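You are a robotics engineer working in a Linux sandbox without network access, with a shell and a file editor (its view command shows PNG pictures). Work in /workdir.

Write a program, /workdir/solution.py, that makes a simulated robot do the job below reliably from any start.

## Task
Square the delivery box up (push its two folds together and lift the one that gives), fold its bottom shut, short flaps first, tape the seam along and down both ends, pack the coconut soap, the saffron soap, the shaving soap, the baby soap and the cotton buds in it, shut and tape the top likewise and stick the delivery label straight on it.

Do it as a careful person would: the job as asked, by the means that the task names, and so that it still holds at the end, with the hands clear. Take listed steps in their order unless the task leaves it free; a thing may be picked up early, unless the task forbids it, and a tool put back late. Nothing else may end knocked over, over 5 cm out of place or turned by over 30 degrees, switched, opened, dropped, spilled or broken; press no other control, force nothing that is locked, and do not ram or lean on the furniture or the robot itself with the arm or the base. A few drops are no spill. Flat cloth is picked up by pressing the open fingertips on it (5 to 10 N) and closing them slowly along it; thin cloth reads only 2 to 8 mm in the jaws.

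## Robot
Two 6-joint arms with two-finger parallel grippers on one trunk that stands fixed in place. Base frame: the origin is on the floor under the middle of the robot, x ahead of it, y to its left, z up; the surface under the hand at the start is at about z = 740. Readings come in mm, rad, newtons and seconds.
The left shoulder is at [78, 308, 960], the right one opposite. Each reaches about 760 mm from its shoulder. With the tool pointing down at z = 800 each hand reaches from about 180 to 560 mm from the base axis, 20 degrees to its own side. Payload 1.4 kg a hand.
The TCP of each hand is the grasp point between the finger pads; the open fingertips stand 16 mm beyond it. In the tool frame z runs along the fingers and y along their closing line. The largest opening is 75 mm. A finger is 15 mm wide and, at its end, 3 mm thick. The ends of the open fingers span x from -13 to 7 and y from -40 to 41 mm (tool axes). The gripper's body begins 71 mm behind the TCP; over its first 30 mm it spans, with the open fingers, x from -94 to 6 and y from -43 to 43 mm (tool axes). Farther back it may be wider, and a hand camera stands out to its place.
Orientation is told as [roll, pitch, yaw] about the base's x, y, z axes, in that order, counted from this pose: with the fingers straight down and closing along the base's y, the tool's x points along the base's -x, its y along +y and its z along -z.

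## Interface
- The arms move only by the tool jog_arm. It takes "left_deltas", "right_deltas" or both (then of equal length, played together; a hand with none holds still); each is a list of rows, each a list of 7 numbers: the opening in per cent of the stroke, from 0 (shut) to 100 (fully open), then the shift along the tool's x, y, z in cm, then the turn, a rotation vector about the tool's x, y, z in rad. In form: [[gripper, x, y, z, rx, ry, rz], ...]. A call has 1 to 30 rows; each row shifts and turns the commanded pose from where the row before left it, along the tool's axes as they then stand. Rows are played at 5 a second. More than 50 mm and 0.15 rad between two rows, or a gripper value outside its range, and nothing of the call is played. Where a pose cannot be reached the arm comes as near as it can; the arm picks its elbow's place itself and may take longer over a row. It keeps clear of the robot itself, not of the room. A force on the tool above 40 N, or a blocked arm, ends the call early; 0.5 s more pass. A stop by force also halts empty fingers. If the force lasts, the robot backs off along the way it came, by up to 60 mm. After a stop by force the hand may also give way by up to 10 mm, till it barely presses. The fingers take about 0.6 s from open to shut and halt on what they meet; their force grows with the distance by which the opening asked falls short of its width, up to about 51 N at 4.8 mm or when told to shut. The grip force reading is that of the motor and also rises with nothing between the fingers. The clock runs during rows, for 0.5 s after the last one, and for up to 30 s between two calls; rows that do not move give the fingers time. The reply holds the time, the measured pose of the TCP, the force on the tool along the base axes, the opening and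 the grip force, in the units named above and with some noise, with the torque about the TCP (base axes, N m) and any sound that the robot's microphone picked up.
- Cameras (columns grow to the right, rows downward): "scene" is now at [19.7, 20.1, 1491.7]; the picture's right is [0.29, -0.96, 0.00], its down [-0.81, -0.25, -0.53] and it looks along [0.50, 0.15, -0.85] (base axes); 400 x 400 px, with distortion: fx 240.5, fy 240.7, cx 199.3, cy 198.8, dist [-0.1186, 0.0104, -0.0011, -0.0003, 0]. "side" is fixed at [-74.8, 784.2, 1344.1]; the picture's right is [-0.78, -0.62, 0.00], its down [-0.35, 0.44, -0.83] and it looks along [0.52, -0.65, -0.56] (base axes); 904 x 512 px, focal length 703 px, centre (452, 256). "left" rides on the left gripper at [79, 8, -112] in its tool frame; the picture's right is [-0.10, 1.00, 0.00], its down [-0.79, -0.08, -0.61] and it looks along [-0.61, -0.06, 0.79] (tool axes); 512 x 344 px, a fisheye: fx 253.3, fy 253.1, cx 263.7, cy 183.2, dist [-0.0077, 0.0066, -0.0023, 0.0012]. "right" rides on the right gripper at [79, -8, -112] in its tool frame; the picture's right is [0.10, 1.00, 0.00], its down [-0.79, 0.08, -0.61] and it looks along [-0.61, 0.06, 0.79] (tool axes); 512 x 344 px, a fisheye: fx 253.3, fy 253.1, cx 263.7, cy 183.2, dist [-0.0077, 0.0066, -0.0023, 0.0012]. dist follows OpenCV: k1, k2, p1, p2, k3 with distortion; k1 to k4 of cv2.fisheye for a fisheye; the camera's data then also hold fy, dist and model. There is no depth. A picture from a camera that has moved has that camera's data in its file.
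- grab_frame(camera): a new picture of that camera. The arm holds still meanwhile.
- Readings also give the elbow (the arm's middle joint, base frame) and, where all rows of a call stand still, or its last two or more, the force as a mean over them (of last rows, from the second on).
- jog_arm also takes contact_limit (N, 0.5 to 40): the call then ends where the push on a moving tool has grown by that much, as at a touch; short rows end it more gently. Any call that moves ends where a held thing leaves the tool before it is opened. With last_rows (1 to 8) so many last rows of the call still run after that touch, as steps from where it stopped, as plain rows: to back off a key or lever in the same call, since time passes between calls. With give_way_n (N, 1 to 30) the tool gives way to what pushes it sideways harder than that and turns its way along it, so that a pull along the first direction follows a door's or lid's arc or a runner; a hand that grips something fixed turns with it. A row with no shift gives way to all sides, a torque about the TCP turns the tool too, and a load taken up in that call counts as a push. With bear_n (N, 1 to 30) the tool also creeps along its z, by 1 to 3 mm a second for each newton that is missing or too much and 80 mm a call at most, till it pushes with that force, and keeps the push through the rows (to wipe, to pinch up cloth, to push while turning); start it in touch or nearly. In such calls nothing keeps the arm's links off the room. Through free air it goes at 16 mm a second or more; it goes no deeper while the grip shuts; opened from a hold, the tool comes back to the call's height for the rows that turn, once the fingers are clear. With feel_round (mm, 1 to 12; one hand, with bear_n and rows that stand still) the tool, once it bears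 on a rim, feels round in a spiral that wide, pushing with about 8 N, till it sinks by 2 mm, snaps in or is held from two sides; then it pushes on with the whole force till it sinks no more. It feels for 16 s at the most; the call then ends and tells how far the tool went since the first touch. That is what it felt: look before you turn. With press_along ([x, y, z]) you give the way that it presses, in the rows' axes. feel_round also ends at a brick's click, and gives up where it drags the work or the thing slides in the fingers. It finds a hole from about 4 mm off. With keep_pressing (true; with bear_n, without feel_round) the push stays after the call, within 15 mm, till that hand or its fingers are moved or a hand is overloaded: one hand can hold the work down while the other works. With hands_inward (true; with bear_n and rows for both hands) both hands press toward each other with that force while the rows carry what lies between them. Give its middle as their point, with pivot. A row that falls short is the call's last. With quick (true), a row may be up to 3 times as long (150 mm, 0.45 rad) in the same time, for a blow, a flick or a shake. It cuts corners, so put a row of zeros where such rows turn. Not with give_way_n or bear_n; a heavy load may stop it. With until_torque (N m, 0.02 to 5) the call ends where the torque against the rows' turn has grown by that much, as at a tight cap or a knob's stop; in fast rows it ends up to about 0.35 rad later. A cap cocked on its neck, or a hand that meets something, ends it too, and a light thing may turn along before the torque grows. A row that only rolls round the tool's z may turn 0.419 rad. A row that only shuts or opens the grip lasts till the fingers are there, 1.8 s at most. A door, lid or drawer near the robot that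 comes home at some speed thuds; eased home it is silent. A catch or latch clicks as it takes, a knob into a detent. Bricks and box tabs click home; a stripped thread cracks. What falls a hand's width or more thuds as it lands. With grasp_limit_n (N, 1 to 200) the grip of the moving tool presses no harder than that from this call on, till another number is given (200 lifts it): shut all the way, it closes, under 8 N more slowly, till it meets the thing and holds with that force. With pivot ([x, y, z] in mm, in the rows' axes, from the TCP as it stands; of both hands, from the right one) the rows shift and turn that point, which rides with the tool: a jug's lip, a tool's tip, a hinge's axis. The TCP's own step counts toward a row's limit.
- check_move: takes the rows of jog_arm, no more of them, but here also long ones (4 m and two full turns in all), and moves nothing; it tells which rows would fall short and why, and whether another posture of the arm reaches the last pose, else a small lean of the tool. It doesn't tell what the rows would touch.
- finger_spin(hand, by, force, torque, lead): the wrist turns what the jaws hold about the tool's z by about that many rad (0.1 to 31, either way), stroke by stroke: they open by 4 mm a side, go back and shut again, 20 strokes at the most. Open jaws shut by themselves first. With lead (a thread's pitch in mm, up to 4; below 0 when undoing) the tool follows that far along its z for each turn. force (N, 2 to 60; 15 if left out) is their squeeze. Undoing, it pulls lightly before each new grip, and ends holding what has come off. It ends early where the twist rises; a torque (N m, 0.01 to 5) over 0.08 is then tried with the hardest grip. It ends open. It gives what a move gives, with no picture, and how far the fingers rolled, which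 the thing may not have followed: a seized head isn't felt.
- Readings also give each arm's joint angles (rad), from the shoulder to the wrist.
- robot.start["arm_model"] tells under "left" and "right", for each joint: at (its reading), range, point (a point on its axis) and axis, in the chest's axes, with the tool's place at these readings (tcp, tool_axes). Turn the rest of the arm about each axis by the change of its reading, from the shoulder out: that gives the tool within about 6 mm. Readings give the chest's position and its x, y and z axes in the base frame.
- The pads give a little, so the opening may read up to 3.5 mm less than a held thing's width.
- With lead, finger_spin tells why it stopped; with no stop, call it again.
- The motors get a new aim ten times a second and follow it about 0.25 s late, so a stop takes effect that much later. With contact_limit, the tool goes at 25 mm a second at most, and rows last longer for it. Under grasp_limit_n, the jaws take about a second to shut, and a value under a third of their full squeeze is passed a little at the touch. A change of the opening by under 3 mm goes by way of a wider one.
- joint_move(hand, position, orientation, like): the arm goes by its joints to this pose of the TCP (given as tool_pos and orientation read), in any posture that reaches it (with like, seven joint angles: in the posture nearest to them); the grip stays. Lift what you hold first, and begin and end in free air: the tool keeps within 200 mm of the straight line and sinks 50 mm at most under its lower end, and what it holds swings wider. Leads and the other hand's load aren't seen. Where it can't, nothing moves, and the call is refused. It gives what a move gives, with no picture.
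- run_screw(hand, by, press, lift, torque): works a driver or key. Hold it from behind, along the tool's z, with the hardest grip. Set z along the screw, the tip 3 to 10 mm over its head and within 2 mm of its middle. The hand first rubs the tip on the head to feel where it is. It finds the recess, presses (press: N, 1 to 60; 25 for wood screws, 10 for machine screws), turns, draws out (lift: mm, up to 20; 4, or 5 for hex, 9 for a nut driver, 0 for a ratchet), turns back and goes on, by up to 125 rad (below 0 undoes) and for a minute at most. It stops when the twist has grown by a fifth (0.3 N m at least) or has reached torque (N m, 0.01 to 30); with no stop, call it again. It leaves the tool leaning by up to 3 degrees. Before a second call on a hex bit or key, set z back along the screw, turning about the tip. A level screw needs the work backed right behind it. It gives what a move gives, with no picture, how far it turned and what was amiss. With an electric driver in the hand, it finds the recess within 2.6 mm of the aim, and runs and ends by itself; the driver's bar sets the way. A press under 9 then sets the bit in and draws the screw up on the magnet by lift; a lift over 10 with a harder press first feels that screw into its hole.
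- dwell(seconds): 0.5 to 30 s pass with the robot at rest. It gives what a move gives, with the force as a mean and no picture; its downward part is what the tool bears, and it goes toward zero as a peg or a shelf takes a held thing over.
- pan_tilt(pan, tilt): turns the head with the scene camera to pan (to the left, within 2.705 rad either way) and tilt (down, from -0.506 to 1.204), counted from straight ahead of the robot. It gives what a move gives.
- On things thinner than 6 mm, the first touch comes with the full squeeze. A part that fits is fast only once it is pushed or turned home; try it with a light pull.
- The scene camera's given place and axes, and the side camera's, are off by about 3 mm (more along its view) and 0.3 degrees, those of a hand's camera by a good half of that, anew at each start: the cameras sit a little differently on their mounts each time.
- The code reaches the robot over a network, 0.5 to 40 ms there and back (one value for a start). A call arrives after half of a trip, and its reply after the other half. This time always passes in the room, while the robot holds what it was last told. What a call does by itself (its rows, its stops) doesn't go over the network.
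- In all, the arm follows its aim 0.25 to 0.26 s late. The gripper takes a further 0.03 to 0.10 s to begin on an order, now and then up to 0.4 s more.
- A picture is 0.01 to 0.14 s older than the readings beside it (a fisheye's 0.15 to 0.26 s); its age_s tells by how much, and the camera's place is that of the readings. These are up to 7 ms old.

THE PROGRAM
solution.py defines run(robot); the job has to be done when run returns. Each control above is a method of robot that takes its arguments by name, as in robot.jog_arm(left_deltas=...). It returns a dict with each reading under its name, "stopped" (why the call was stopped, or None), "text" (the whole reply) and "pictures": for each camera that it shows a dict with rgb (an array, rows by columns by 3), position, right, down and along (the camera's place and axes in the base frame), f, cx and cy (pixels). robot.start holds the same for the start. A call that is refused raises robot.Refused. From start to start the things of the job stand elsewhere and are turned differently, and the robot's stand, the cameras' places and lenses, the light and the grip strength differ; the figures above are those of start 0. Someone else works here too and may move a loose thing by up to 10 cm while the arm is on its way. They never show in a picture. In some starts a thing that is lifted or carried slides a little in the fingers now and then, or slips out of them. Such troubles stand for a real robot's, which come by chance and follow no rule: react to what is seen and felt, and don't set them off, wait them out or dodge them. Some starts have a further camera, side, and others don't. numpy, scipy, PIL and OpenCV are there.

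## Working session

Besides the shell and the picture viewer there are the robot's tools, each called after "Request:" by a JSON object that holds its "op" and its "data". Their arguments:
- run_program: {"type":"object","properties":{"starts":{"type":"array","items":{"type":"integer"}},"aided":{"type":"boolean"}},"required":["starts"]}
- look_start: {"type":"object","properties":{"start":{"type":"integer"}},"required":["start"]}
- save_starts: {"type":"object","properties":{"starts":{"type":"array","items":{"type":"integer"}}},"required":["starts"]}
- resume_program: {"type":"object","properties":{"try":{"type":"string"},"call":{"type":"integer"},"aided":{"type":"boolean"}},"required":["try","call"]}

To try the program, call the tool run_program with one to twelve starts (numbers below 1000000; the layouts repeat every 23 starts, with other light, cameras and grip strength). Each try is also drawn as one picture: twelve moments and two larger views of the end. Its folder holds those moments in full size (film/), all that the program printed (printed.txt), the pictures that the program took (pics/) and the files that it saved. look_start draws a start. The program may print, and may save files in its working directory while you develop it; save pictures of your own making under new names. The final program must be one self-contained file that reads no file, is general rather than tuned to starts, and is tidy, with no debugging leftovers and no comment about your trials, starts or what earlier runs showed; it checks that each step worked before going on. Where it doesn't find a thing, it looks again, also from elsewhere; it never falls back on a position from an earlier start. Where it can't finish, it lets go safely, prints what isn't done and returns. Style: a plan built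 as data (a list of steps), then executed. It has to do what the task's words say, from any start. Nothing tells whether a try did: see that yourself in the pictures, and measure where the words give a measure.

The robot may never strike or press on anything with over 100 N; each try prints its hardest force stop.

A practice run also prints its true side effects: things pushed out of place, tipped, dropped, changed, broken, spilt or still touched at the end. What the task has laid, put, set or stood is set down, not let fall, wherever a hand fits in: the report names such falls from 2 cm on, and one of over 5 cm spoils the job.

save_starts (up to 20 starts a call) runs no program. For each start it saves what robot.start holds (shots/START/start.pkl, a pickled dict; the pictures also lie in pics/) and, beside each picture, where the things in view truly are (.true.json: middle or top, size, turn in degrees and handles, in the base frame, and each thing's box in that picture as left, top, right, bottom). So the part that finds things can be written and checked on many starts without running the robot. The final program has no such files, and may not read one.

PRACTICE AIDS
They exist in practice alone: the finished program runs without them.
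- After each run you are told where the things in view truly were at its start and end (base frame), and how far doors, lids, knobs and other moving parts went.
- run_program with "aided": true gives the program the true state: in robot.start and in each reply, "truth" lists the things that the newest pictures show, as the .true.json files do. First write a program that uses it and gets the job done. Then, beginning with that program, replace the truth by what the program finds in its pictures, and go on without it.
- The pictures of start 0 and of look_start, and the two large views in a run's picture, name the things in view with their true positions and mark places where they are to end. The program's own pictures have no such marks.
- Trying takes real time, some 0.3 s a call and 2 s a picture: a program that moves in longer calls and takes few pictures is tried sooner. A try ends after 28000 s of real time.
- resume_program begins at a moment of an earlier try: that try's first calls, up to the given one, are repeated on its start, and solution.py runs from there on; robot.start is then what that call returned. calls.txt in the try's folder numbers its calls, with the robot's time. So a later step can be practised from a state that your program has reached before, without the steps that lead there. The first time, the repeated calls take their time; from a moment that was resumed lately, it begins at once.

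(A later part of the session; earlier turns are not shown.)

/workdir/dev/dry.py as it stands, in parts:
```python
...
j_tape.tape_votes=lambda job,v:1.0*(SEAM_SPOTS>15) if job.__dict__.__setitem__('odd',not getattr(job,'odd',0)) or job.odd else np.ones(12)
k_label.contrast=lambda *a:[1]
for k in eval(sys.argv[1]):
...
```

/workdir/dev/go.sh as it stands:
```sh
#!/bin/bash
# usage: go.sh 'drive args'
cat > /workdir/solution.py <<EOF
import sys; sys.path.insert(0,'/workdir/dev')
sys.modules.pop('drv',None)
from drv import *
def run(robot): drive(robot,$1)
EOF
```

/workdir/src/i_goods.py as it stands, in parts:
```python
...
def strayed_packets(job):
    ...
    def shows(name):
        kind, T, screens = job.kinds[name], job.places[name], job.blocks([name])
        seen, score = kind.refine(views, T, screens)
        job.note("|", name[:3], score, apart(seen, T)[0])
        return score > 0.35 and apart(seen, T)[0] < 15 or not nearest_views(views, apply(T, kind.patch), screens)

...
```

```bash
cd /workdir; sed -i 's/score > 0.35 and apart(seen, T)\[0\] < 15/score > 0.5 and apart(seen, T)[0] < 13/' src/i_goods.py
sed -i 's/^k_label.contrast=lambda \*a:\[1\]/k_label.contrast=lambda *a:[1]\ni_goods.nearest_views=lambda *a:[]/' dev/dry.py
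(timeout 400 dev/py dev/dry.py "[22]" > /tmp/d1.txt 2>&1 &  timeout 400 dev/py dev/dry.py "[21]" > /tmp/d2.txt 2>&1; wait); cat /tmp/d1.txt /tmp/d2.txt; cat dev/drv.py
```

```text
22 ok calls 582 pics 162 t 1180 cpu 88 {('arms', 'fold_flaps'): 13, 'heave': 4}
21 ok calls 570 pics 158 t 1164 cpu 69 {'heave': 4}
"""development driver: logging, checkpoints, comparison with the truth"""
import sys,os,pickle,time,traceback,glob; sys.path.insert(0,'/workdir/src')
for m in [m for m in sys.modules if m[1:2]=='_' and m[0].isalpha()]: del sys.modules[m]
from l_plan import *
import l_plan
def fmt(w):
    if isinstance(w,np.ndarray):
        if w.shape==(4,4): return '<%.0f %.0f %.0f>'%(*w[:2,3],heading(w[:3,0])/DEG)
        return '['+' '.join(fmt(x) for x in w)+']'
    if isinstance(w,(list,tuple)): return '('+' '.join(fmt(x) for x in w)+')'
    if isinstance(w,dict): return fmt(list(w.values()))
    if isinstance(w,(float,np.floating)): return ('%.0f' if abs(w)>=10 else '%.1f' if abs(w)>=1 else '%.2f')%w
    return str(w)
def say(*w): print(*map(fmt,w),flush=True)
def log(*w): open('log.txt','a').write(('' if w[0]=='|' else '\n')+' '.join(map(fmt,w))+' ')
def slim(v):
    import copy; v=copy.copy(v); v.tints=None; return v
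def fat(v):
    l=np.log(cv2.GaussianBlur(v.rgb.astype(np.float32),(0,0),0.8)+10); r,g,b=l[...,0],l[...,1],l[...,2]
    v.tints=np.dstack([r-b,g-(r+b)/2,l.mean(2)])-v.bench.astype(np.float32); return v
class XJob(Job):
    n=0; t=0
    def call(s,control,**kw):
        r=Job.call(s,control,**kw); s.n+=1; s.t=r.get('t',s.t)
        if control!='grab_frame' and control!='dwell': s.truth={}
        for t in r.get('truth',[]) if control=='grab_frame' else []: s.truth[t['name']]=t
        odd=[l for l in r['text'].split('\n') if not l.startswith(('t:','left_','right_','chest','head','taken','stops so far')) and 'joints allow' not in l and l.replace('rip','').strip(', ')!='heard:']
        if len(odd)==1 and 'snap' in odd[0] and not r['stopped']: log('|',odd[0][7:].replace('rip','r').replace('snap','S').replace(', ',''))
        elif odd or r['stopped']: log('  !',s.n,control,str(r['stopped'] or odd)[:260].split('; the comm')[0])
        if 'leant' in r['text'] and s.__dict__.get('leant',-9)<s.n-5:
            s.leant=s.n; P={}
            for c in ('scene','side'):
                try: P[c]=s.robot.grab_frame(camera=c); s.n+=1
                except Exception: pass
            pickle.dump((P,s.dump()),open(f'leant{s.n}.pkl','wb'))
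        return r
    def look(s,*c):
        V=Job.look(s,*c)
        if s.keep: pickle.dump(([slim(v) for v in V],s.dump()),open(f'views{s.n}.pkl','wb'))
        return V
    def dump(s): return {k:v for k,v in s.__dict__.items() if k not in('robot','clutter','ground','spare_map','feel')}
    def note(s,*w):
        if w[0]=='|': return log(*w)
        if w[0]=='box': w=(w[0],w[1],np.r_[w[2][:2],w[2][2:]/DEG].round().astype(int))
        if w[0]=='TROUBLE': w+=(' '.join(f'{f.name}:{f.lineno}' for f in traceback.extract_tb(w[1].__traceback__)[1:]),)
        log('  ',s.n,*w)
    def put_box(s,box):
        Job.put_box(s,box); T=s.truth; e=[]; fl=[]
        for k,(M,h) in box.parts.items():
            n='delivery box'+('' if k=='front' else f' {k} wall' if isinstance(k,str) else f' {k[0]} {"bottom" if k[1]>0 else "top"} flap')
            if n in T and 'centre' in T[n]:
                if isinstance(k,str): e.append(M[:3,3]-T[n]['centre'])
                elif k[1]==box.upper_end and abs(T[n].get('now',0))>2: fl.append('%s=%.0f'%(k[0][0],T[n]['now']))
        if e and 'off' not in s.__dict__: s.off=np.mean(e,0)*(1,1,0)
        if e or fl: log('|','err',*([max(e-s.off,key=np.linalg.norm).round().astype(int)] if e else []),*fl,*['c=%.0f'%T[n]['now'] for n in T if n.endswith(('right wall','left wall')) and 'now' in T[n]][:1])
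    def put(s,name,P):
        Job.put(s,name,P); t=s.truth.get({'gun':'red tape gun','feeder':'delivery label'}.get(name,name))
        if t: log('|','err',(P[:2,3]-t['centre'][:2]-getattr(s,'off',Z)[:2]).round().astype(int),round(wrap(heading(P[:3,0])/DEG-t['yaw'],90)))
def drive(robot,ck=None,last=99,keep=False,hook=None,tries=1):
    job=XJob(robot); job.truth={}; first=0
    if ck:
        first=ck[1]; d=pickle.load(open(sorted(glob.glob(f'/workdir/runs/{ck[0]}*'))[0]+f'/ck{first}.pkl','rb')); job.__dict__.update(d); job.things.update(FIXED)
        if 't' in robot.start:
            for a in job.arms.values(): a.read(robot.start)
    job.keep=keep; i=first-1
    if hook: hook(job)
    for i,(name,step,*args) in list(enumerate(PLAN))[first:last+1]:
        pickle.dump({k:v for k,v in job.__dict__.items() if k not in('robot','feel')},open(f'ck{i}.pkl','wb')); log(f'STEP {i} call {job.n} t {job.t:.0f}:',name); t=time.process_time()
        try:
            attempt(job,step,args,tries)
        except Exception as e:
            tb=traceback.extract_tb(e.__traceback__); m=f'FAILED step {i} call {job.n}: {e!r} '+' '.join(f'{f.name}:{f.lineno}' for f in tb[1:]); log(m); say(m if not isinstance(e,Trouble) else m[:24]); return job
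        log('   cpu',time.process_time()-t)
    pickle.dump({k:v for k,v in job.__dict__.items() if k not in('robot','feel')},open(f'ck{i+1}.pkl','wb')); log(f'STEP {i+1} call {job.n} t {job.t:.0f}: end'); say('done',job.n,job.t)
    return job
def at_view(robot,run,n):
    "the job as it was at that look"
    D=f'/workdir/runs/{run}'; job=XJob(robot); job.__dict__.update(pickle.load(open(sorted(glob.glob(D+'/ck*.pkl'),key=os.path.getmtime)[-1],'rb'))); job.__dict__.update(pickle.load(open(f'{D}/views{n}.pkl','rb'))[1]); job.truth={}; job.keep=False; return job
def why(job,hand,poses,blocks,gap=None,beside=None,floor=0,touched=()):
    a=job.arms[hand]; out=[]
    for T in poses:
        q,m=a.posture_for(T.pose if isinstance(T,Aim) else T); c,r=a.body(q,gap); c=c[0]
        jm=np.minimum(q-JOINT_LOW,JOINT_HIGH-q); o=[(100*m,'q%d'%(jm.argmin()+1) if jm.min()<=m+1e-2 else 'reach')]
        ids={id(b):n for n,B in job.things.items() for b in B}
        ds=[(block_distance([b],c)-r,ids.get(id(b),'?')) for b in blocks]+[(job.clutter(c)-r,'clutter')]
        if touched: ds.append((np.where(np.arange(len(r))<2*len(FINGER_BALLS),99,block_distance(touched,c)+10-r),'touched'))
        if beside is not None: ds.append(((cdist(c,beside[0].reshape(-1,3))-beside[1]).min(1)-10-r,'arm'))
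        o+=[(d.min(),f'{n}/{d.argmin()}') for d,n in ds]; out.append('%.0f:%s'%min(o))
    return hand[0]+' '+' '.join(out)
def explain(job,mod):
    "after each best_choice in mod, tell what limits the best"
    def bc(score,*a,**k):
        r=best_choice(score,*a,**k); e=job.ease; o=[]
        job.ease=lambda *a,**k:(o.append(why(job,*a,**k)),e(*a,**k))[1]; score(r[1],-np.inf); del job.ease
        if r[0]<3: log('      why',r[0],r[1],' | '.join(o))
        return r
    mod.best_choice=bc
def spy(job):
    "after each feel with the gun, log the truth"
    f=job.feel
    def feel(*a,**k):
        f(*a,**k)
        if 'right' not in k or 'right' not in job.held: return
        r=job.robot.grab_frame(camera='scene'); job.n+=1; T={t['name']:t for t in r['truth']}; g=T.get('red tape gun'); A=job.arms['right']; aim=A.aim
        ws=[T[n]['centre'] for n in ('delivery box','delivery box back wall') if n in T]; c=np.mean(ws,0)
        F=job.box.frame(); ro=apply(inv(F),apply(A.tool(),aim.at))
        al=unit(aim.push) if aim.push.any() else None
        log('     spy kin',ro.round(0),'foot',g and g['foot_top_z'][0]-c[2]+12.5,'gun',g and vec(*g['centre'])-c,g and g['tilt'],'box',c,T['delivery box']['yaw'],T['delivery box']['tilt'],'F',A.push(aim.at,al),'L',job.arms['left'].push())
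    job.__dict__['feel']=feel
    XJob.__getstate__=lambda s:{k:v for k,v in s.__dict__.items() if k!='feel'}
def lags(job):
    "after each feel with the gun, log lags"
    f=job.feel
    def feel(*a,**k):
        try: f(*a,**k)
        finally:
            if 'right' in k and 'right' in job.held:
                A=job.arms['right']; aim=k['right']; F=job.box.frame()
                if isinstance(aim,Aim): log('     at',apply(inv(F),apply(A.tool(),aim.at)),'aim',apply(inv(F),apply(aim.pose,aim.at)),'p',np.linalg.norm(aim.push),'lag',A.lag(),apart(A.command,A.reading),'trim',A.aim.trim,'F',A.push(aim.at),'L',-job.arms['left'].shortfall())
    job.__dict__['feel']=feel
```

```bash
cd /workdir; (timeout 400 dev/py dev/dry.py "[6]" "station,gun,slide,lean" > /tmp/d1.txt 2>&1 &  timeout 400 dev/py dev/dry.py "[2]" > /tmp/d2.txt 2>&1; wait); cat /tmp/d1.txt /tmp/d2.txt; ls runs | grep "start6$"; sed -n 1,175p src/j_tape.py
```

```text
    station taping 1.9 [463 73 -6.2]
    station folding 2.3 [437 65 85]
    station packing 13 [460 63 75]
    station laying 15 [451 89 0.11]
    station squaring 7.4 [460 121 0.84]
    slide -1.9 [-48 52 1.4 1.7 -0.04 0.00]
    slide -15 [-41 36 -12 -1.3 -26 0.00]
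    slide -3.4 [-34 49 -11 -17 15 -1.1]
6 ok calls 616 pics 170 t 1208 cpu 99 {'heave': 6}
2 ok calls 551 pics 154 t 1142 cpu 90 {'heave': 4}
056_start6
078_start6
080_start6
081_start6
086_start6
092_start6
from i_goods import *

# ----------------------------------------------------------------------------------------------
# Taping
# ----------------------------------------------------------------------------------------------

GUN_GRASP = GUN_LYING @ pose((-48, -17.5, -5), tool_axes(-Z, -Y))
GUN_WEIGHT, GUN_CENTRE, GUN_SAG = 3.9, vec(33, 3, 27), vec(0, 0, 5.5)
ROLLER, ROLLER_RADIUS = vec(141, -50, 29), 12.5
END, LID = LENGTH / 2 + CARD, HALF_HEIGHT["front"] + CARD / 2
FAR, TOP_FACE, NEAR = X, Z, -X
WALL_HIGH, WALL_LOW, WALL_RIPS = 38.0, -2.0, 3
SWUNG_BACK = (30, 0, 60)
# Pressed on the near wall, the soft wrist lets the gun swerve to the left.
AGAINST_SWERVE = shifted(turn_about(NEAR * END, Z, -2 * DEG), -2 * Y)
SEAM_SPOTS = np.linspace(95, -94, 12)
TAPE_PER_RIP, ROLLER_PRESS, FLAP_PRESS = 17.0, 5.5, 14.0
FLANK = vec(7, 0, -8)


def rolling(F, grasp, face, place, press=0.0, out=0.0):
    """The aim that has the gun's roller on a face of the box, at a height on a wall or an x on the top."""
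    spot = vec(place, 0, LID) if face is TOP_FACE else face * END + Z * place
    pitch = np.interp(out, (20, 60), (39, 82)) if face is NEAR else np.interp(place, (20, 85 if face is FAR else END), (86, 72))
    gun = F @ pose(spot + GUN_SAG + face * (ROLLER_RADIUS + out), rot(Y, pitch * DEG) @ rot(X, SQUARE)) @ pose(-ROLLER)
    return Aim(gun @ grasp, -press * F[:3, :3] @ face, apply(inv(grasp), ROLLER))


def leaning(place, grasp, lean, loose):
    """The tool's pose when it leans about the handle, by `loose` against the gun and by the rest with it."""
    edge = vec(0, -math.copysign(63, lean), 0)
    return place @ turn_about(edge, X, lean - loose) @ grasp @ pose(R=rot(X, loose))


def moved(place, values):
    return shifted(place, (*values[:2], 0)) @ pose(R=rot(Z, values[2] * DEG))


def round_the_gun(job):
    """What stands about whenever the gun is taken: by then the box is ready for taping."""
    flaps = {(wall, end): 50 * DEG * (end == BOTTOM) * (1 + 0.7 * (wall in WALLS[1::2])) for wall, end in FLAPS}
    return job.blocks(["table", "gun", "box", *job.packed]) + Box(job.stations["taping"], SQUARE, flaps).blocks


def gun_lean(job, place, grasp=GUN_GRASP, most=None, blocks=None):
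    """The ease of taking the gun square there, and how far the hand leans about the handle for it."""
    def score(lean):
        T = leaning(place, grasp, lean, lean)
        poses = [T, T @ pose((0, 0, -45)), job.above("right", T, 85), leaning(place, grasp, lean, 0)]
        return min(6, job.ease("right", poses, blocks, 48, touched=FIXED["table"])) - 2 * abs(lean), lean

    blocks = blocks or round_the_gun(job)
    return max(score(lean * DEG) for lean in range(-20, (most or job.steepest_lean) + 1, 2))


def resting_place(job):
    """The gun's own place or, where the hand would lean too far there, the nearest free one where it need not."""
    def score(values, floor):
        T, lean, cost = moved(job.gun_home, values), values[3] * DEG, np.linalg.norm(values * (1, 1, 4, 0)) / 25 + values[3] / 10
        points, midway = apply(T, body), apply(moved(job.gun_home, values / 2), body)
        room = min(8, block_distance(blocks, points).min() - 12, block_distance(goods + blocks[:1], points).min() - 35,
                   job.spare(points).min() + 15, block_distance(blocks, midway).min())
        poses = [leaning(T, GUN_GRASP, lean, loose) @ pose((0, 0, back)) for loose in (lean, 0) for back in (0, -45, -85)]
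        return min(room, job.ease("right", poses, blocks, 48, None, floor + cost, FIXED["table"])) - cost

    if gun_lean(job, job.gun_home)[0] > 0:
        return job.gun_home
    blocks, body = round_the_gun(job) + job.box.blocks, lattice(KINDS["gun"].solid, 30)
    goods = [part for name in GOODS if name in job.places for part in job.things[name]]
    ease, values = best_choice(score, (-170, -90, -25, 10), (0, 120, 25, job.steepest_lean - 3), [(-60, 0, 0, 22)], 600)
    job.note("rest", ease, values)
    return moved(job.gun_home, values)


def slide_gun(job, goal, slack):
    """Takes the handle across its corners, the hand leaning far, and slides the gun to about `slack` from the goal."""
    def grasp(values):
        along, lean, pitch = values[:3]
        return shifted(GUN_GRASP, (along, 0, 5)) @ pose(R=rot(X, lean * DEG) @ rot(Y, pitch * DEG)) @ pose((0, -4, -6))

    def score(values, floor):
        poses = [place @ grasp(values) for place in (job.places["gun"], moved(goal, values[3:]))]
        poses += [blend(*poses, 0.5)] + [job.above("right", T, back) for T in poses for back in (40, 85)]
        ease = job.ease("right", poses, job.blocks(["gun", "table"]), 56, None, floor, FIXED["table"])
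        cost = np.abs(values) @ (0.02, 0.05, 0.05, 0.05, 0.05, 0.2) + max(0, np.hypot(*values[3:5]) - slack) / 2
        return min(10, ease, 3 * ease) - cost

    def choose():
        ease, values = best_choice(score, (-85, 36, -35, -50, -30, -slack / 2), (0, 64, 35, 50, 30, slack / 2),
                                   [(0, 48, 0, 0, 0, 0), (-80, 55, 0, 0, 0, 0)], 800)
        job.note("slide", ease, values)
        return "right", grasp(values), 56, moved(goal, values[3:])

    arm, place = job.arms["right"], reach_for_gun(job, choose)[1]
    job.grip(right=0)
    if arm.gap < 18:
        raise Trouble("the fingers missed the tape gun's handle")
    start, end = arm.aim.pose, place @ inv(job.places.pop("gun")) @ arm.aim.pose
    for share in [*np.linspace(0, 1, int(apart(start, end)[0] / 15) + 2)[1:], 1]:
        job.feel(most=GENTLE, right=shifted(blend(start, end, share), 2 * Z))
    job.follow(right=arm.tool())
    leave_gun(job, place, 56)


def draw_gun_near(job):
    """Slides the gun to its resting place if it cannot be taken square where it lies."""
    for _ in range(3):
        if "gun" not in job.places:
            look_anew(job, "gun")
        ease = gun_lean(job, job.places["gun"])[0]
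        goal = job.places["gun"] if ease > 0 else resting_place(job)
        if gun_lean(job, goal)[0] < ease + 3:
            return
        slide_gun(job, goal, 0)


def reach_for_gun(job, choose):
    """The gun's own place is where it lies when the fingers first come round it."""
    untouched = job.places.get("gun") is job.gun_home and not job.gun_used
    choice = reach_for(job, "gun", choose)
    job.gun_home, job.gun_used = job.places["gun"] if untouched else job.gun_home, True
    return choice


def leave_gun(job, place, gap):
    job.grip(right=gap)
    job.put("gun", place)
    job.follow(right=[job.above("right", job.arms["right"].aim.pose, back) for back in (40, 85)])
    job.grip(right=STROKE)
    still_there(job, "right", "gun")
    if "gun" not in job.places:
        look_anew(job, "gun")


def take_gun(job):
    """Grips the gun's handle; the gun comes round square to the jaws as they shut."""
    def choose():
        ease, lean = gun_lean(job, job.places["gun"])
        job.note("gun lean", ease, lean / DEG)
        if ease < -7:
            raise Trouble("the tape gun lies out of reach")
        return "right", GUN_GRASP @ pose(R=rot(X, lean)), 48

    if "right" in job.held:
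        return
    draw_gun_near(job)
    arm = job.arms["right"]
    reach_for_gun(job, choose)
    job.grip(right=0)
    job.note("gun gap", arm.gap)
    if not 18 < arm.gap < 27:
        job.steepest_lean = max(22, job.steepest_lean - 2)
        raise Trouble("the tape gun's handle does not sit square in the fingers")
    hold(job, "right", "gun", GUN_GRASP, GUN_WEIGHT, GUN_CENTRE)
    job.follow(right=[job.above("right", arm.aim.pose, rise, Z) for rise in (15, 100)])


def lay_gun_down(job):
    """Stands the gun on its edge, and lets it roll flat between the loosening jaws."""
    if "right" not in job.held:
        return
    arm, grasp = job.arms["right"], job.held["right"][1]
    with arm.as_if_empty():
        place = resting_place(job)
        lean = gun_lean(job, place, grasp, 40)[1]
    on_edge = leaning(place, grasp, lean, 0)
    job.travel(right=job.above("right", on_edge, 90, Z))
    job.arrive(right=shifted(on_edge, 3 * Z))
    arm.carry()
    job.follow(right=on_edge)
    del job.held["right"]
    for loose in np.linspace(0, lean, int(abs(lean) / (14 * DEG)) + 1)[1:]:
        job.open_to(right=22 * math.cos(loose) + 26 * abs(math.sin(loose)))
        job.follow(4, right=leaning(place, grasp, lean, loose))
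    leave_gun(job, place, 48)
```

```bash
cd /workdir; cp -r src /tmp/src_112; dev/go.sh "keep=True,tries=4"; cat solution.py; df -h /workdir | tail -1
```

```text
import sys; sys.path.insert(0,'/workdir/dev')
sys.modules.pop('drv',None)
from drv import *
def run(robot): drive(robot,keep=True,tries=4)
/dev/vda        252G   20G   62G  24% /
```

Request:
{"op": "run_program", "data": {"starts": [71,72,73,75,84,85,90,91,80,82,76,77], "aided": false}}

```text
start 71: the program ran to its end; ended at 1666 s after 944 calls; force stops 0; side effects: none; picture: runs/112_start71/film.png
truly, at the start (base frame, mm): delivery box middle [360.0, 50.0, 742.0], turned -90.0 degrees; coconut soap middle [253.0, 331.0, 766.0], turned -146.0 degrees; delivery box inside top [315.0, 50.0, 813.0], turned -90.0 degrees; saffron soap middle [289.0, 202.0, 766.0], turned -11.0 degrees; shaving soap middle [432.0, 225.0, 760.0], turned -2.0 degrees; baby soap middle [539.0, 99.0, 764.0], turned -176.0 degrees; cotton buds middle [503.0, 281.0, 762.0], turned -71.0 degrees; delivery label middle [263.0, -285.0, 815.0], turned -90.0 degrees; delivery box back bottom flap middle [274.0, -90.0, 751.0], turned to 0.0 degrees (shut 90.0, open 0.0); display hook middle [302.0, 392.0, 751.0], turned -87.0 degrees; delivery box front bottom flap middle [274.0, 50.0, 742.0], turned to 0.0 degrees (shut 90.0, open 0.0); delivery box back wall middle [360.0, -90.0, 751.0], turned to 178.0 degrees (shut 90.0, open 0.0); red price ticket middle [415.0, 385.0, 755.0], turned -87.0 degrees; delivery box left bottom flap middle [278.0, 80.0, 748.0], turned to 0.0 degrees (shut 90.0, open 0.0); square upright middle [505.0, 425.0, 828.0], turned -90.0 degrees; display hook middle [302.0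, 454.0, 751.0], turned -92.0 degrees
truly, at the end (base frame, mm): delivery box middle [403.0, 37.0, 792.0], turned 178.0 degrees; coconut soap middle [348.0, 62.0, 773.0], turned 173.0 degrees; delivery box inside top [405.0, 109.0, 748.0], turned 178.0 degrees; saffron soap middle [357.0, 163.0, 773.0], turned -3.0 degrees; shaving soap middle [448.0, 133.0, 767.0], turned 177.0 degrees; baby soap middle [352.0, 107.0, 771.0], turned -4.0 degrees; cotton buds middle [451.0, 80.0, 769.0], turned -4.0 degrees; delivery label middle [403.0, 73.0, 845.0], turned -90.0 degrees; display hook middle [302.0, 509.0, 751.0], turned -88.0 degrees; pink face cloth middle [331.0, -571.0, 760.0], its own corners [[266.0, -503.0, 748.0], [257.0, -630.0, 744.0], [409.0, -647.0, 745.0], [409.0, -469.0, 743.0]], 33% lying open; display hook middle [302.0, 454.0, 751.0], turned -92.0 degrees; display hook middle [302.0, 392.0, 751.0], turned -87.0 degrees; header sign middle [298.0, 710.0, 778.0], turned -91.0 degrees; cross bar middle [240.0, 710.0, 752.0], turned -89.0 degrees; thumb nut middle [415.0, 510.0, 747.0], turned -90.0 degrees; thumb nut middle [415.0, 455.0, 747.0], turned -90.0 degrees
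truly, parts that move: delivery box back bottom flap turns from 90 (shut) to 0 (open) degrees: 0 at the start, -1.3 to 90.3 on the way, 90 at the end; delivery box front bottom flap turns from 90 (shut) to 0 (open) degrees: 0 at the start, 0 to 90.3 on the way, 90 at the end; delivery box back wall turns from 90 (shut) to 0 (open) degrees: 178 at the start, 45 to 178 on the way, 90.8 at the end; delivery box left bottom flap turns from 90 (shut) to 0 (open) degrees: 0 at the start, 0 to 143.4 on the way, 89.7 at the end; delivery box left top flap turns from 90 (shut) to 0 (open) degrees: 0 at the start, 0 to 119.7 on the way, 89.9 at the end; delivery box front top flap turns from 90 (shut) to 0 (open) degrees: 0 at the start, -1.5 to 90.3 on the way, 90.3 at the end; delivery box left wall turns from 90 (shut) to 0 (open) degrees: 2 at the start, 2 to 135 on the way, 89.2 at the end; delivery box back top flap turns from 90 (shut) to 0 (open) degrees: 0 at the start, -1.4 to 90.3 on the way, 90 at the end
done 944 1666

start 72: the program ran to its end; ended at 1680 s after 1005 calls; force stops 0; side effects: none; picture: runs/112_start72/film.png
truly, at the start (base frame, mm): delivery box middle [456.0, 154.0, 742.0], turned -72.0 degrees; coconut soap middle [397.0, 326.0, 766.0], turned 149.0 degrees; delivery box inside top [414.0, 140.0, 814.0], turned -72.0 degrees; saffron soap middle [521.0, 324.0, 766.0], turned -137.0 degrees; shaving soap middle [620.0, 418.0, 760.0], turned 144.0 degrees; baby soap middle [467.0, 402.0, 764.0], turned -5.0 degrees; cotton buds middle [623.0, 218.0, 762.0], turned -128.0 degrees; delivery label middle [390.0, -182.0, 815.0], turned -75.0 degrees; delivery box back bottom flap middle [418.0, -6.0, 750.0],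 turned to 0.0 degrees (shut 90.0, open 0.0); delivery box front bottom flap middle [374.0, 127.0, 742.0], turned to 0.0 degrees (shut 90.0, open 0.0); delivery box left bottom flap middle [368.0, 157.0, 748.0], turned to 0.0 degrees (shut 90.0, open 0.0); display hook middle [402.0, 492.0, 751.0], turned -87.0 degrees; delivery box left wall middle [447.0, 183.0, 748.0], turned to 2.0 degrees (shut 90.0, open 0.0); label feeder middle [427.0, -172.0, 777.0], turned -75.0 degrees; delivery box back wall middle [500.0, 21.0, 750.0], turned to 178.0 degrees (shut 90.0, open 0.0); display hook middle [402.0, 553.0, 751.0], turned -92.0 degrees
truly, at the end (base frame, mm): delivery box middle [429.0, 36.0, 792.0], turned 177.0 degrees; coconut soap middle [485.0, 152.0, 773.0], turned -7.0 degrees; delivery box inside top [433.0, 108.0, 748.0], turned 177.0 degrees; saffron soap middle [478.0, 52.0, 773.0], turned 178.0 degrees; shaving soap middle [384.0, 86.0, 767.0], turned -5.0 degrees; baby soap middle [483.0, 105.0, 771.0], turned 176.0 degrees; cotton buds middle [383.0, 138.0, 769.0], turned 175.0 degrees; delivery label middle [431.0, 72.0, 845.0], turned -92.0 degrees; pink face cloth middle [431.0, -471.0, 760.0], its own corners [[365.0, -403.0, 748.0], [356.0, -530.0, 744.0], [508.0, -547.0, 745.0], [509.0, -369.0, 743.0]], 33% lying open; display hook middle [402.0, 492.0, 751.0], turned -87.0 degrees; display hook middle [402.0, 553.0, 751.0], turned -92.0 degrees; display hook middle [402.0, 609.0, 751.0], turned -88.0 degrees; red price ticket middle [515.0, 485.0, 755.0], turned -87.0 degrees; thumb nut middle [515.0, 555.0, 747.0], turned -90.0 degrees; thumb nut middle [515.0, 610.0, 747.0], turned -90.0 degrees; cross bar middle [340.0, 810.0, 752.0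], turned -89.0 degrees
truly, parts that move: delivery box back bottom flap turns from 90 (shut) to 0 (open) degrees: 0 at the start, -1.3 to 90.3 on the way, 90 at the end; delivery box front bottom flap turns from 90 (shut) to 0 (open) degrees: 0 at the start, 0 to 90.3 on the way, 90 at the end; delivery box left bottom flap turns from 90 (shut) to 0 (open) degrees: 0 at the start, 0 to 144.8 on the way, 89.7 at the end; delivery box left wall turns from 90 (shut) to 0 (open) degrees: 2 at the start, 2 to 135 on the way, 89.2 at the end; delivery box back wall turns from 90 (shut) to 0 (open) degrees: 178 at the start, 45 to 178 on the way, 90.8 at the end; delivery box left top flap turns from 90 (shut) to 0 (open) degrees: 0 at the start, 0 to 122.8 on the way, 89.9 at the end; delivery box front top flap turns from 90 (shut) to 0 (open) degrees: 0 at the start, -0.3 to 90.3 on the way, 90.2 at the end; delivery box right wall turns from 90 (shut) to 0 (open) degrees: 2 at the start, 2 to 135 on the way, 89.2 at the end
done 1005 1680

start 73: the program ran to its end; ended at 1503 s after 868 calls; force stops 0; side effects: none; picture: runs/112_start73/film.png
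truly, at the start (base frame, mm): coconut soap middle [316.0, 441.0, 766.0], turned 145.0 degrees; delivery box inside top [365.0, 200.0, 813.0], turned -90.0 degrees; saffron soap middle [543.0, 493.0, 766.0], turned 148.0 degrees; shaving soap middle [514.0, 339.0, 760.0], turned 90.0 degrees; baby soap middle [582.0, 207.0, 764.0], turned 98.0 degrees; cotton buds middle [578.0, 395.0, 762.0], turned -89.0 degrees; delivery label middle [313.0, -135.0, 815.0], turned -90.0 degrees; delivery box back bottom flap middle [324.0, 60.0, 751.0], turned to 0.0 degrees (shut 90.0, open 0.0); delivery box back wall middle [410.0, 60.0, 751.0], turned to 178.0 degrees (shut 90.0, open 0.0); delivery box right wall middle [410.0, 30.0, 744.0], turned to 2.0 degrees (shut 90.0, open 0.0); delivery box left bottom flap middle [328.0, 230.0, 748.0], turned to 0.0 degrees (shut 90.0, open 0.0); label feeder middle [351.0, -135.0, 777.0], turned -90.0 degrees; delivery box front bottom flap middle [324.0, 200.0, 742.0], turned to 0.0 degrees (shut 90.0, open 0.0); delivery box left wall middle [410.0, 230.0, 748.0], turned to 2.0 degrees (shut 90.0, open 0.0); display hook middle [352.0, 542.0, 751.0], turned -87.0 degrees; delivery box back top flap middle [496.0, 60.0, 751.0], turned to 0.0 degrees (shut 90.0, open 0.0)
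truly, at the end (base frame, mm): delivery box middle [410.0, 72.0, 792.0], turned -178.0 degrees; coconut soap middle [358.0, 97.0, 773.0], turned 179.0 degrees; delivery box inside top [408.0, 144.0, 748.0], turned -178.0 degrees; saffron soap middle [355.0, 196.0, 773.0], turned -178.0 degrees; shaving soap middle [450.0, 171.0, 767.0], turned -175.0 degrees; baby soap middle [355.0, 143.0, 771.0], turned 1.0 degrees; cotton buds middle [457.0, 123.0, 769.0], turned -178.0 degrees; delivery label middle [409.0, 109.0, 845.0], turned -86.0 degrees; display hook middle [352.0, 542.0, 751.0], turned -87.0 degrees; pink face cloth middle [381.0, -421.0, 760.0], its own corners [[315.0, -353.0, 748.0], [306.0, -480.0, 744.0], [458.0, -497.0, 745.0], [459.0, -319.0, 743.0]], 33% lying open; display hook middle [352.0, 603.0, 751.0], turned -92.0 degrees; display hook middle [352.0, 659.0, 751.0], turned -88.0 degrees; red price ticket middle [465.0, 535.0, 755.0], turned -87.0 degrees; thumb nut middle [465.0, 605.0, 747.0], turned -90.0 degrees; purple bath sock middle [430.0, -674.0, 745.0], its own corners (two of the hem, then the upper outer ends) [[311.0, -576.0, 748.0], [400.0, -739.0, 746.0], [582.0, -737.0, 747.0], [579.0, -675.0, 750.0]], the middle of its top edge [414.0, -656.0, 745.0], 100% lying open; square upright middle [555.0, 575.0, 828.0], turned -90.0 degrees
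truly, parts that move: delivery box back bottom flap turns from 90 (shut) to 0 (open) degrees: 0 at the start, -1.6 to 90.3 on the way, 90 at the end; delivery box back wall turns from 90 (shut) to 0 (open) degrees: 178 at the start, 45 to 178 on the way, 90.4 at the end; delivery box right wall turns from 90 (shut) to 0 (open) degrees: 2 at the start, 2 to 135 on the way, 89.6 at the end; delivery box left bottom flap turns from 90 (shut) to 0 (open) degrees: 0 at the start, 0 to 144.6 on the way, 89.7 at the end; delivery box front bottom flap turns from 90 (shut) to 0 (open) degrees: 0 at the start, 0 to 90.3 on the way, 90 at the end; delivery box left wall turns from 90 (shut) to 0 (open) degrees: 2 at the start, 2 to 135 on the way, 89.6 at the end; delivery box back top flap turns from 90 (shut) to 0 (open) degrees: 0 at the start, -0.6 to 90.3 on the way, 90 at the end; delivery box left top flap turns from 90 (shut) to 0 (open) degrees: 0 at the start, 0 to 126.2 on the way, 89.9 at the end
done 868 1503

start 75: the program ran to its end; ended at 406 s after 211 calls; force stops 1, the hardest at 40 N; side effects: none; picture: runs/112_start75/film.png
truly, at the start (base frame, mm): coconut soap middle [461.0, 246.0, 766.0], turned 20.0 degrees; delivery box inside top [420.0, 87.0, 813.0], turned -86.0 degrees; saffron soap middle [621.0, 308.0, 766.0], turned 115.0 degrees; shaving soap middle [473.0, 330.0, 760.0], turned 120.0 degrees; baby soap middle [661.0, 202.0, 764.0], turned -60.0 degrees; cotton buds middle [734.0, 313.0, 762.0], turned 89.0 degrees; delivery label middle [538.0, -210.0, 815.0], turned -96.0 degrees; delivery box back bottom flap middle [388.0, -55.0, 751.0], turned to 0.0 degrees (shut 90.0, open 0.0); delivery box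 right bottom flap middle [394.0, -85.0, 744.0], turned to -0.0 degrees (shut 90.0, open 0.0); delivery box front bottom flap middle [379.0, 84.0, 742.0], turned to 0.0 degrees (shut 90.0, open 0.0); delivery box left bottom flap middle [381.0, 115.0, 748.0], turned to 0.0 degrees (shut 90.0, open 0.0); delivery box back wall middle [474.0, -50.0, 751.0], turned to 178.0 degrees (shut 90.0, open 0.0); delivery box right wall middle [476.0, -80.0, 744.0], turned to 2.0 degrees (shut 90.0, open 0.0); delivery box left wall middle [463.0, 120.0, 748.0], turned to 2.0 degrees (shut 90.0, open 0.0); delivery box left top flap middle [545.0, 125.0, 748.0], turned to 0.0 degrees (shut 90.0, open 0.0); delivery box back top flap middle [560.0, -44.0, 751.0], turned to 0.0 degrees (shut 90.0, open 0.0)
truly, at the end (base frame, mm): delivery box middle [465.0, 90.0, 742.0], turned -86.0 degrees; coconut soap middle [409.0, 478.0, 766.0], turned -88.0 degrees; delivery box inside top [420.0, 87.0, 813.0], turned -86.0 degrees; saffron soap middle [621.0, 308.0, 766.0], turned 115.0 degrees; shaving soap middle [420.0, 382.0, 760.0], turned -111.0 degrees; baby soap middle [661.0, 202.0, 764.0], turned -60.0 degrees; cotton buds middle [734.0, 313.0, 762.0], turned 89.0 degrees; delivery label middle [520.0, -218.0, 815.0], turned -88.0 degrees; red tape gun middle [813.0, -172.0, 769.0], turned -86.0 degrees; label feeder middle [558.0, -217.0, 777.0], turned -88.0 degrees; delivery box right top flap middle [558.0, -74.0, 744.0], turned to -0.0 degrees (shut 90.0, open 0.0); delivery box back top flap middle [560.0, -44.0, 751.0], turned to 0.0 degrees (shut 90.0, open 0.0); delivery box right wall middle [476.0, -80.0, 744.0], turned to 2.0 degrees (shut 90.0, open 0.0); delivery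 box back wall middle [474.0, -50.0, 751.0], turned to 178.0 degrees (shut 90.0, open 0.0); delivery box front top flap middle [551.0, 95.0, 742.0], turned to 0.0 degrees (shut 90.0, open 0.0); delivery box left top flap middle [545.0, 125.0, 748.0], turned to 0.0 degrees (shut 90.0, open 0.0)
truly, parts that move: delivery box back bottom flap turns from 90 (shut) to 0 (open) degrees: 0 at the start, 0 to 0 on the way, 0 at the end; delivery box right bottom flap turns from 90 (shut) to 0 (open) degrees: -0 at the start, -0 to -0 on the way, -0 at the end; delivery box front bottom flap turns from 90 (shut) to 0 (open) degrees: 0 at the start, 0 to 0 on the way, 0 at the end; delivery box left bottom flap turns from 90 (shut) to 0 (open) degrees: 0 at the start, 0 to 0 on the way, 0 at the end; delivery box back wall turns from 90 (shut) to 0 (open) degrees: 178 at the start, 178 to 178 on the way, 178 at the end; delivery box right wall turns from 90 (shut) to 0 (open) degrees: 2 at the start, 2 to 2 on the way, 2 at the end; delivery box left wall turns from 90 (shut) to 0 (open) degrees: 2 at the start, 2 to 2 on the way, 2 at the end; delivery box left top flap turns from 90 (shut) to 0 (open) degrees: 0 at the start, 0 to 0 on the way, 0 at the end
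FAILED step 2 call 211:

start 84: the program ran to its end; ended at 1723 s after 1012 calls; force stops 0; side effects: none; picture: runs/112_start84/film.png
truly, at the start (base frame, mm): delivery box middle [510.0, 200.0, 742.0], turned -90.0 degrees; coconut soap middle [381.0, 387.0, 766.0], turned -164.0 degrees; delivery box inside top [465.0, 200.0, 813.0], turned -90.0 degrees; saffron soap middle [682.0, 191.0, 766.0], turned 144.0 degrees; shaving soap middle [601.0, 343.0, 760.0], turned 98.0 degrees; baby soap middle [486.0, 488.0, 764.0], turned 4.0 degrees; cotton buds middle [653.0, 465.0, 762.0], turned 56.0 degrees; delivery label middle [413.0, -135.0, 815.0], turned -90.0 degrees; delivery box back bottom flap middle [424.0, 60.0, 751.0], turned to 0.0 degrees (shut 90.0, open 0.0); label feeder middle [451.0, -135.0, 777.0], turned -90.0 degrees; delivery box left bottom flap middle [427.0, 230.0, 748.0], turned to 0.0 degrees (shut 90.0, open 0.0); delivery box front bottom flap middle [424.0, 200.0, 742.0], turned to 0.0 degrees (shut 90.0, open 0.0); delivery box back wall middle [510.0, 60.0, 751.0], turned to 178.0 degrees (shut 90.0, open 0.0); delivery box left wall middle [510.0, 230.0, 748.0], turned to 2.0 degrees (shut 90.0, open 0.0); delivery box back top flap middle [596.0, 60.0, 751.0], turned to 0.0 degrees (shut 90.0, open 0.0); delivery box left top flap middle [592.0, 230.0, 748.0], turned to 0.0 degrees (shut 90.0, open 0.0)
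truly, at the end (base frame, mm): delivery box middle [439.0, 46.0, 792.0], turned 179.0 degrees; coconut soap middle [386.0, 69.0, 773.0], turned 176.0 degrees; delivery box inside top [441.0, 118.0, 748.0], turned 179.0 degrees; saffron soap middle [391.0, 171.0, 773.0], turned 0.0 degrees; shaving soap middle [486.0, 139.0, 767.0], turned -4.0 degrees; baby soap middle [388.0, 114.0, 771.0], turned -2.0 degrees; cotton buds middle [490.0, 88.0, 769.0], turned 178.0 degrees; delivery label middle [440.0, 83.0, 845.0], turned -91.0 degrees; display hook middle [452.0, 542.0, 751.0], turned -87.0 degrees; pink face cloth middle [481.0, -421.0, 760.0], its own corners [[415.0, -353.0, 748.0], [407.0, -480.0, 744.0], [559.0, -497.0, 745.0], [559.0, -319.0, 743.0]], 33% lying open; display hook middle [452.0, 604.0, 751.0], turned -92.0 degrees; display hook middle [452.0, 659.0, 751.0], turned -88.0 degrees; red price ticket middle [565.0, 535.0, 755.0], turned -87.0 degrees; delivery box back wall middle [441.0, 190.0, 792.0], turned to 90.6 degrees (shut 90.0, open 0.0); purple bath sock middle [530.0, -674.0, 745.0], its own corners (two of the hem, then the upper outer ends) [[411.0, -575.0, 748.0], [500.0, -739.0, 746.0], [682.0, -737.0, 747.0], [679.0, -675.0, 750.0]], the middle of its top edge [515.0, -655.0, 745.0], 100% lying open; delivery box back top flap middle [440.0, 154.0, 843.0], turned to 89.9 degrees (shut 90.0, open 0.0)
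truly, parts that move: delivery box back bottom flap turns from 90 (shut) to 0 (open) degrees: 0 at the start, -1.6 to 90.3 on the way, 90 at the end; delivery box left bottom flap turns from 90 (shut) to 0 (open) degrees: 0 at the start, 0 to 144.5 on the way, 89.7 at the end; delivery box front bottom flap turns from 90 (shut) to 0 (open) degrees: 0 at the start, 0 to 90.3 on the way, 90 at the end; delivery box back wall turns from 90 (shut) to 0 (open) degrees: 178 at the start, 45 to 178 on the way, 90.6 at the end; delivery box left wall turns from 90 (shut) to 0 (open) degrees: 2 at the start, 2 to 135 on the way, 89.4 at the end; delivery box back top flap turns from 90 (shut) to 0 (open) degrees: 0 at the start, -1.1 to 90.3 on the way, 89.9 at the end; delivery box left top flap turns from 90 (shut) to 0 (open) degrees: 0 at the start, 0 to 123 on the way, 89.8 at the end; delivery box front top flap turns from 90 (shut) to 0 (open) degrees: 0 at the start, -1.8 to 90.3 on the way, 90.2 at the end
done 1012 1723

start 85: the program ran to its end; ended at 1753 s after 1046 calls; force stops 0; side effects: none; picture: runs/112_start85/film.png
truly, at the start (base frame, mm): coconut soap middle [437.0, 301.0, 766.0], turned -92.0 degrees; delivery box inside top [473.0, 67.0, 814.0], turned -63.0 degrees; saffron soap middle [511.0, 260.0, 766.0], turned 119.0 degrees; shaving soap middle [506.0, 381.0, 760.0], turned 157.0 degrees; baby soap middle [615.0, 310.0, 764.0], turned -88.0 degrees; cotton buds middle [688.0, 216.0, 762.0], turned -103.0 degrees; delivery label middle [471.0, -251.0, 815.0], turned -80.0 degrees; delivery box left bottom flap middle [425.0, 77.0, 748.0], turned to 0.0 degrees (shut 90.0, open 0.0); delivery box front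 bottom flap middle [435.0, 48.0, 742.0], turned to 0.0 degrees (shut 90.0, open 0.0); delivery box back bottom flap middle [498.0, -77.0, 750.0], turned to 0.0 degrees (shut 90.0, open 0.0); delivery box left wall middle [499.0, 114.0, 748.0], turned to 2.0 degrees (shut 90.0, open 0.0); delivery box right bottom flap middle [516.0, -102.0, 744.0], turned to -0.0 degrees (shut 90.0, open 0.0); delivery box back wall middle [575.0, -38.0, 750.0], turned to 178.0 degrees (shut 90.0, open 0.0); label feeder middle [508.0, -245.0, 777.0], turned -80.0 degrees; delivery box left top flap middle [572.0, 151.0, 748.0], turned to 0.0 degrees (shut 90.0, open 0.0); delivery box front top flap middle [589.0, 126.0, 742.0], turned to 0.0 degrees (shut 90.0, open 0.0)
truly, at the end (base frame, mm): delivery box middle [457.0, 8.0, 792.0], turned 176.0 degrees; delivery box inside top [462.0, 79.0, 748.0], turned 176.0 degrees; saffron soap middle [509.0, 24.0, 773.0], turned -1.0 degrees; shaving soap middle [413.0, 56.0, 767.0], turned 176.0 degrees; baby soap middle [513.0, 80.0, 771.0], turned 176.0 degrees; cotton buds middle [411.0, 107.0, 769.0], turned 176.0 degrees; delivery label middle [462.0, 43.0, 845.0], turned -94.0 degrees; pink face cloth middle [531.0, -521.0, 760.0], its own corners [[466.0, -453.0, 748.0], [457.0, -580.0, 744.0], [609.0, -597.0, 745.0], [609.0, -419.0, 743.0]], 33% lying open; display hook middle [502.0, 504.0, 751.0], turned -92.0 degrees; display hook middle [502.0, 559.0, 751.0], turned -88.0 degrees; display hook middle [502.0, 442.0, 751.0], turned -87.0 degrees; cross bar middle [440.0, 760.0, 752.0], turned -89.0 degrees
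truly, parts that move: delivery box left bottom flap turns from 90 (shut) to 0 (open) degrees: 0 at the start, 0 to 141.6 on the way, 89.7 at the end; delivery box front bottom flap turns from 90 (shut) to 0 (open) degrees: 0 at the start, 0 to 90.3 on the way, 90 at the end; delivery box back bottom flap turns from 90 (shut) to 0 (open) degrees: 0 at the start, -0.4 to 90.3 on the way, 90 at the end; delivery box left wall turns from 90 (shut) to 0 (open) degrees: 2 at the start, 2 to 135 on the way, 89.4 at the end; delivery box right bottom flap turns from 90 (shut) to 0 (open) degrees: -0 at the start, -0 to 139.2 on the way, 89.7 at the end; delivery box back wall turns from 90 (shut) to 0 (open) degrees: 178 at the start, 45 to 178 on the way, 90.6 at the end; delivery box left top flap turns from 90 (shut) to 0 (open) degrees: 0 at the start, 0 to 123.1 on the way, 89.8 at the end; delivery box front top flap turns from 90 (shut) to 0 (open) degrees: 0 at the start, -2.1 to 90.3 on the way, 90.2 at the end
done 1046 1753

start 90: the program ran to its end; ended at 1618 s after 973 calls; force stops 0; side effects: none; picture: runs/112_start90/film.png
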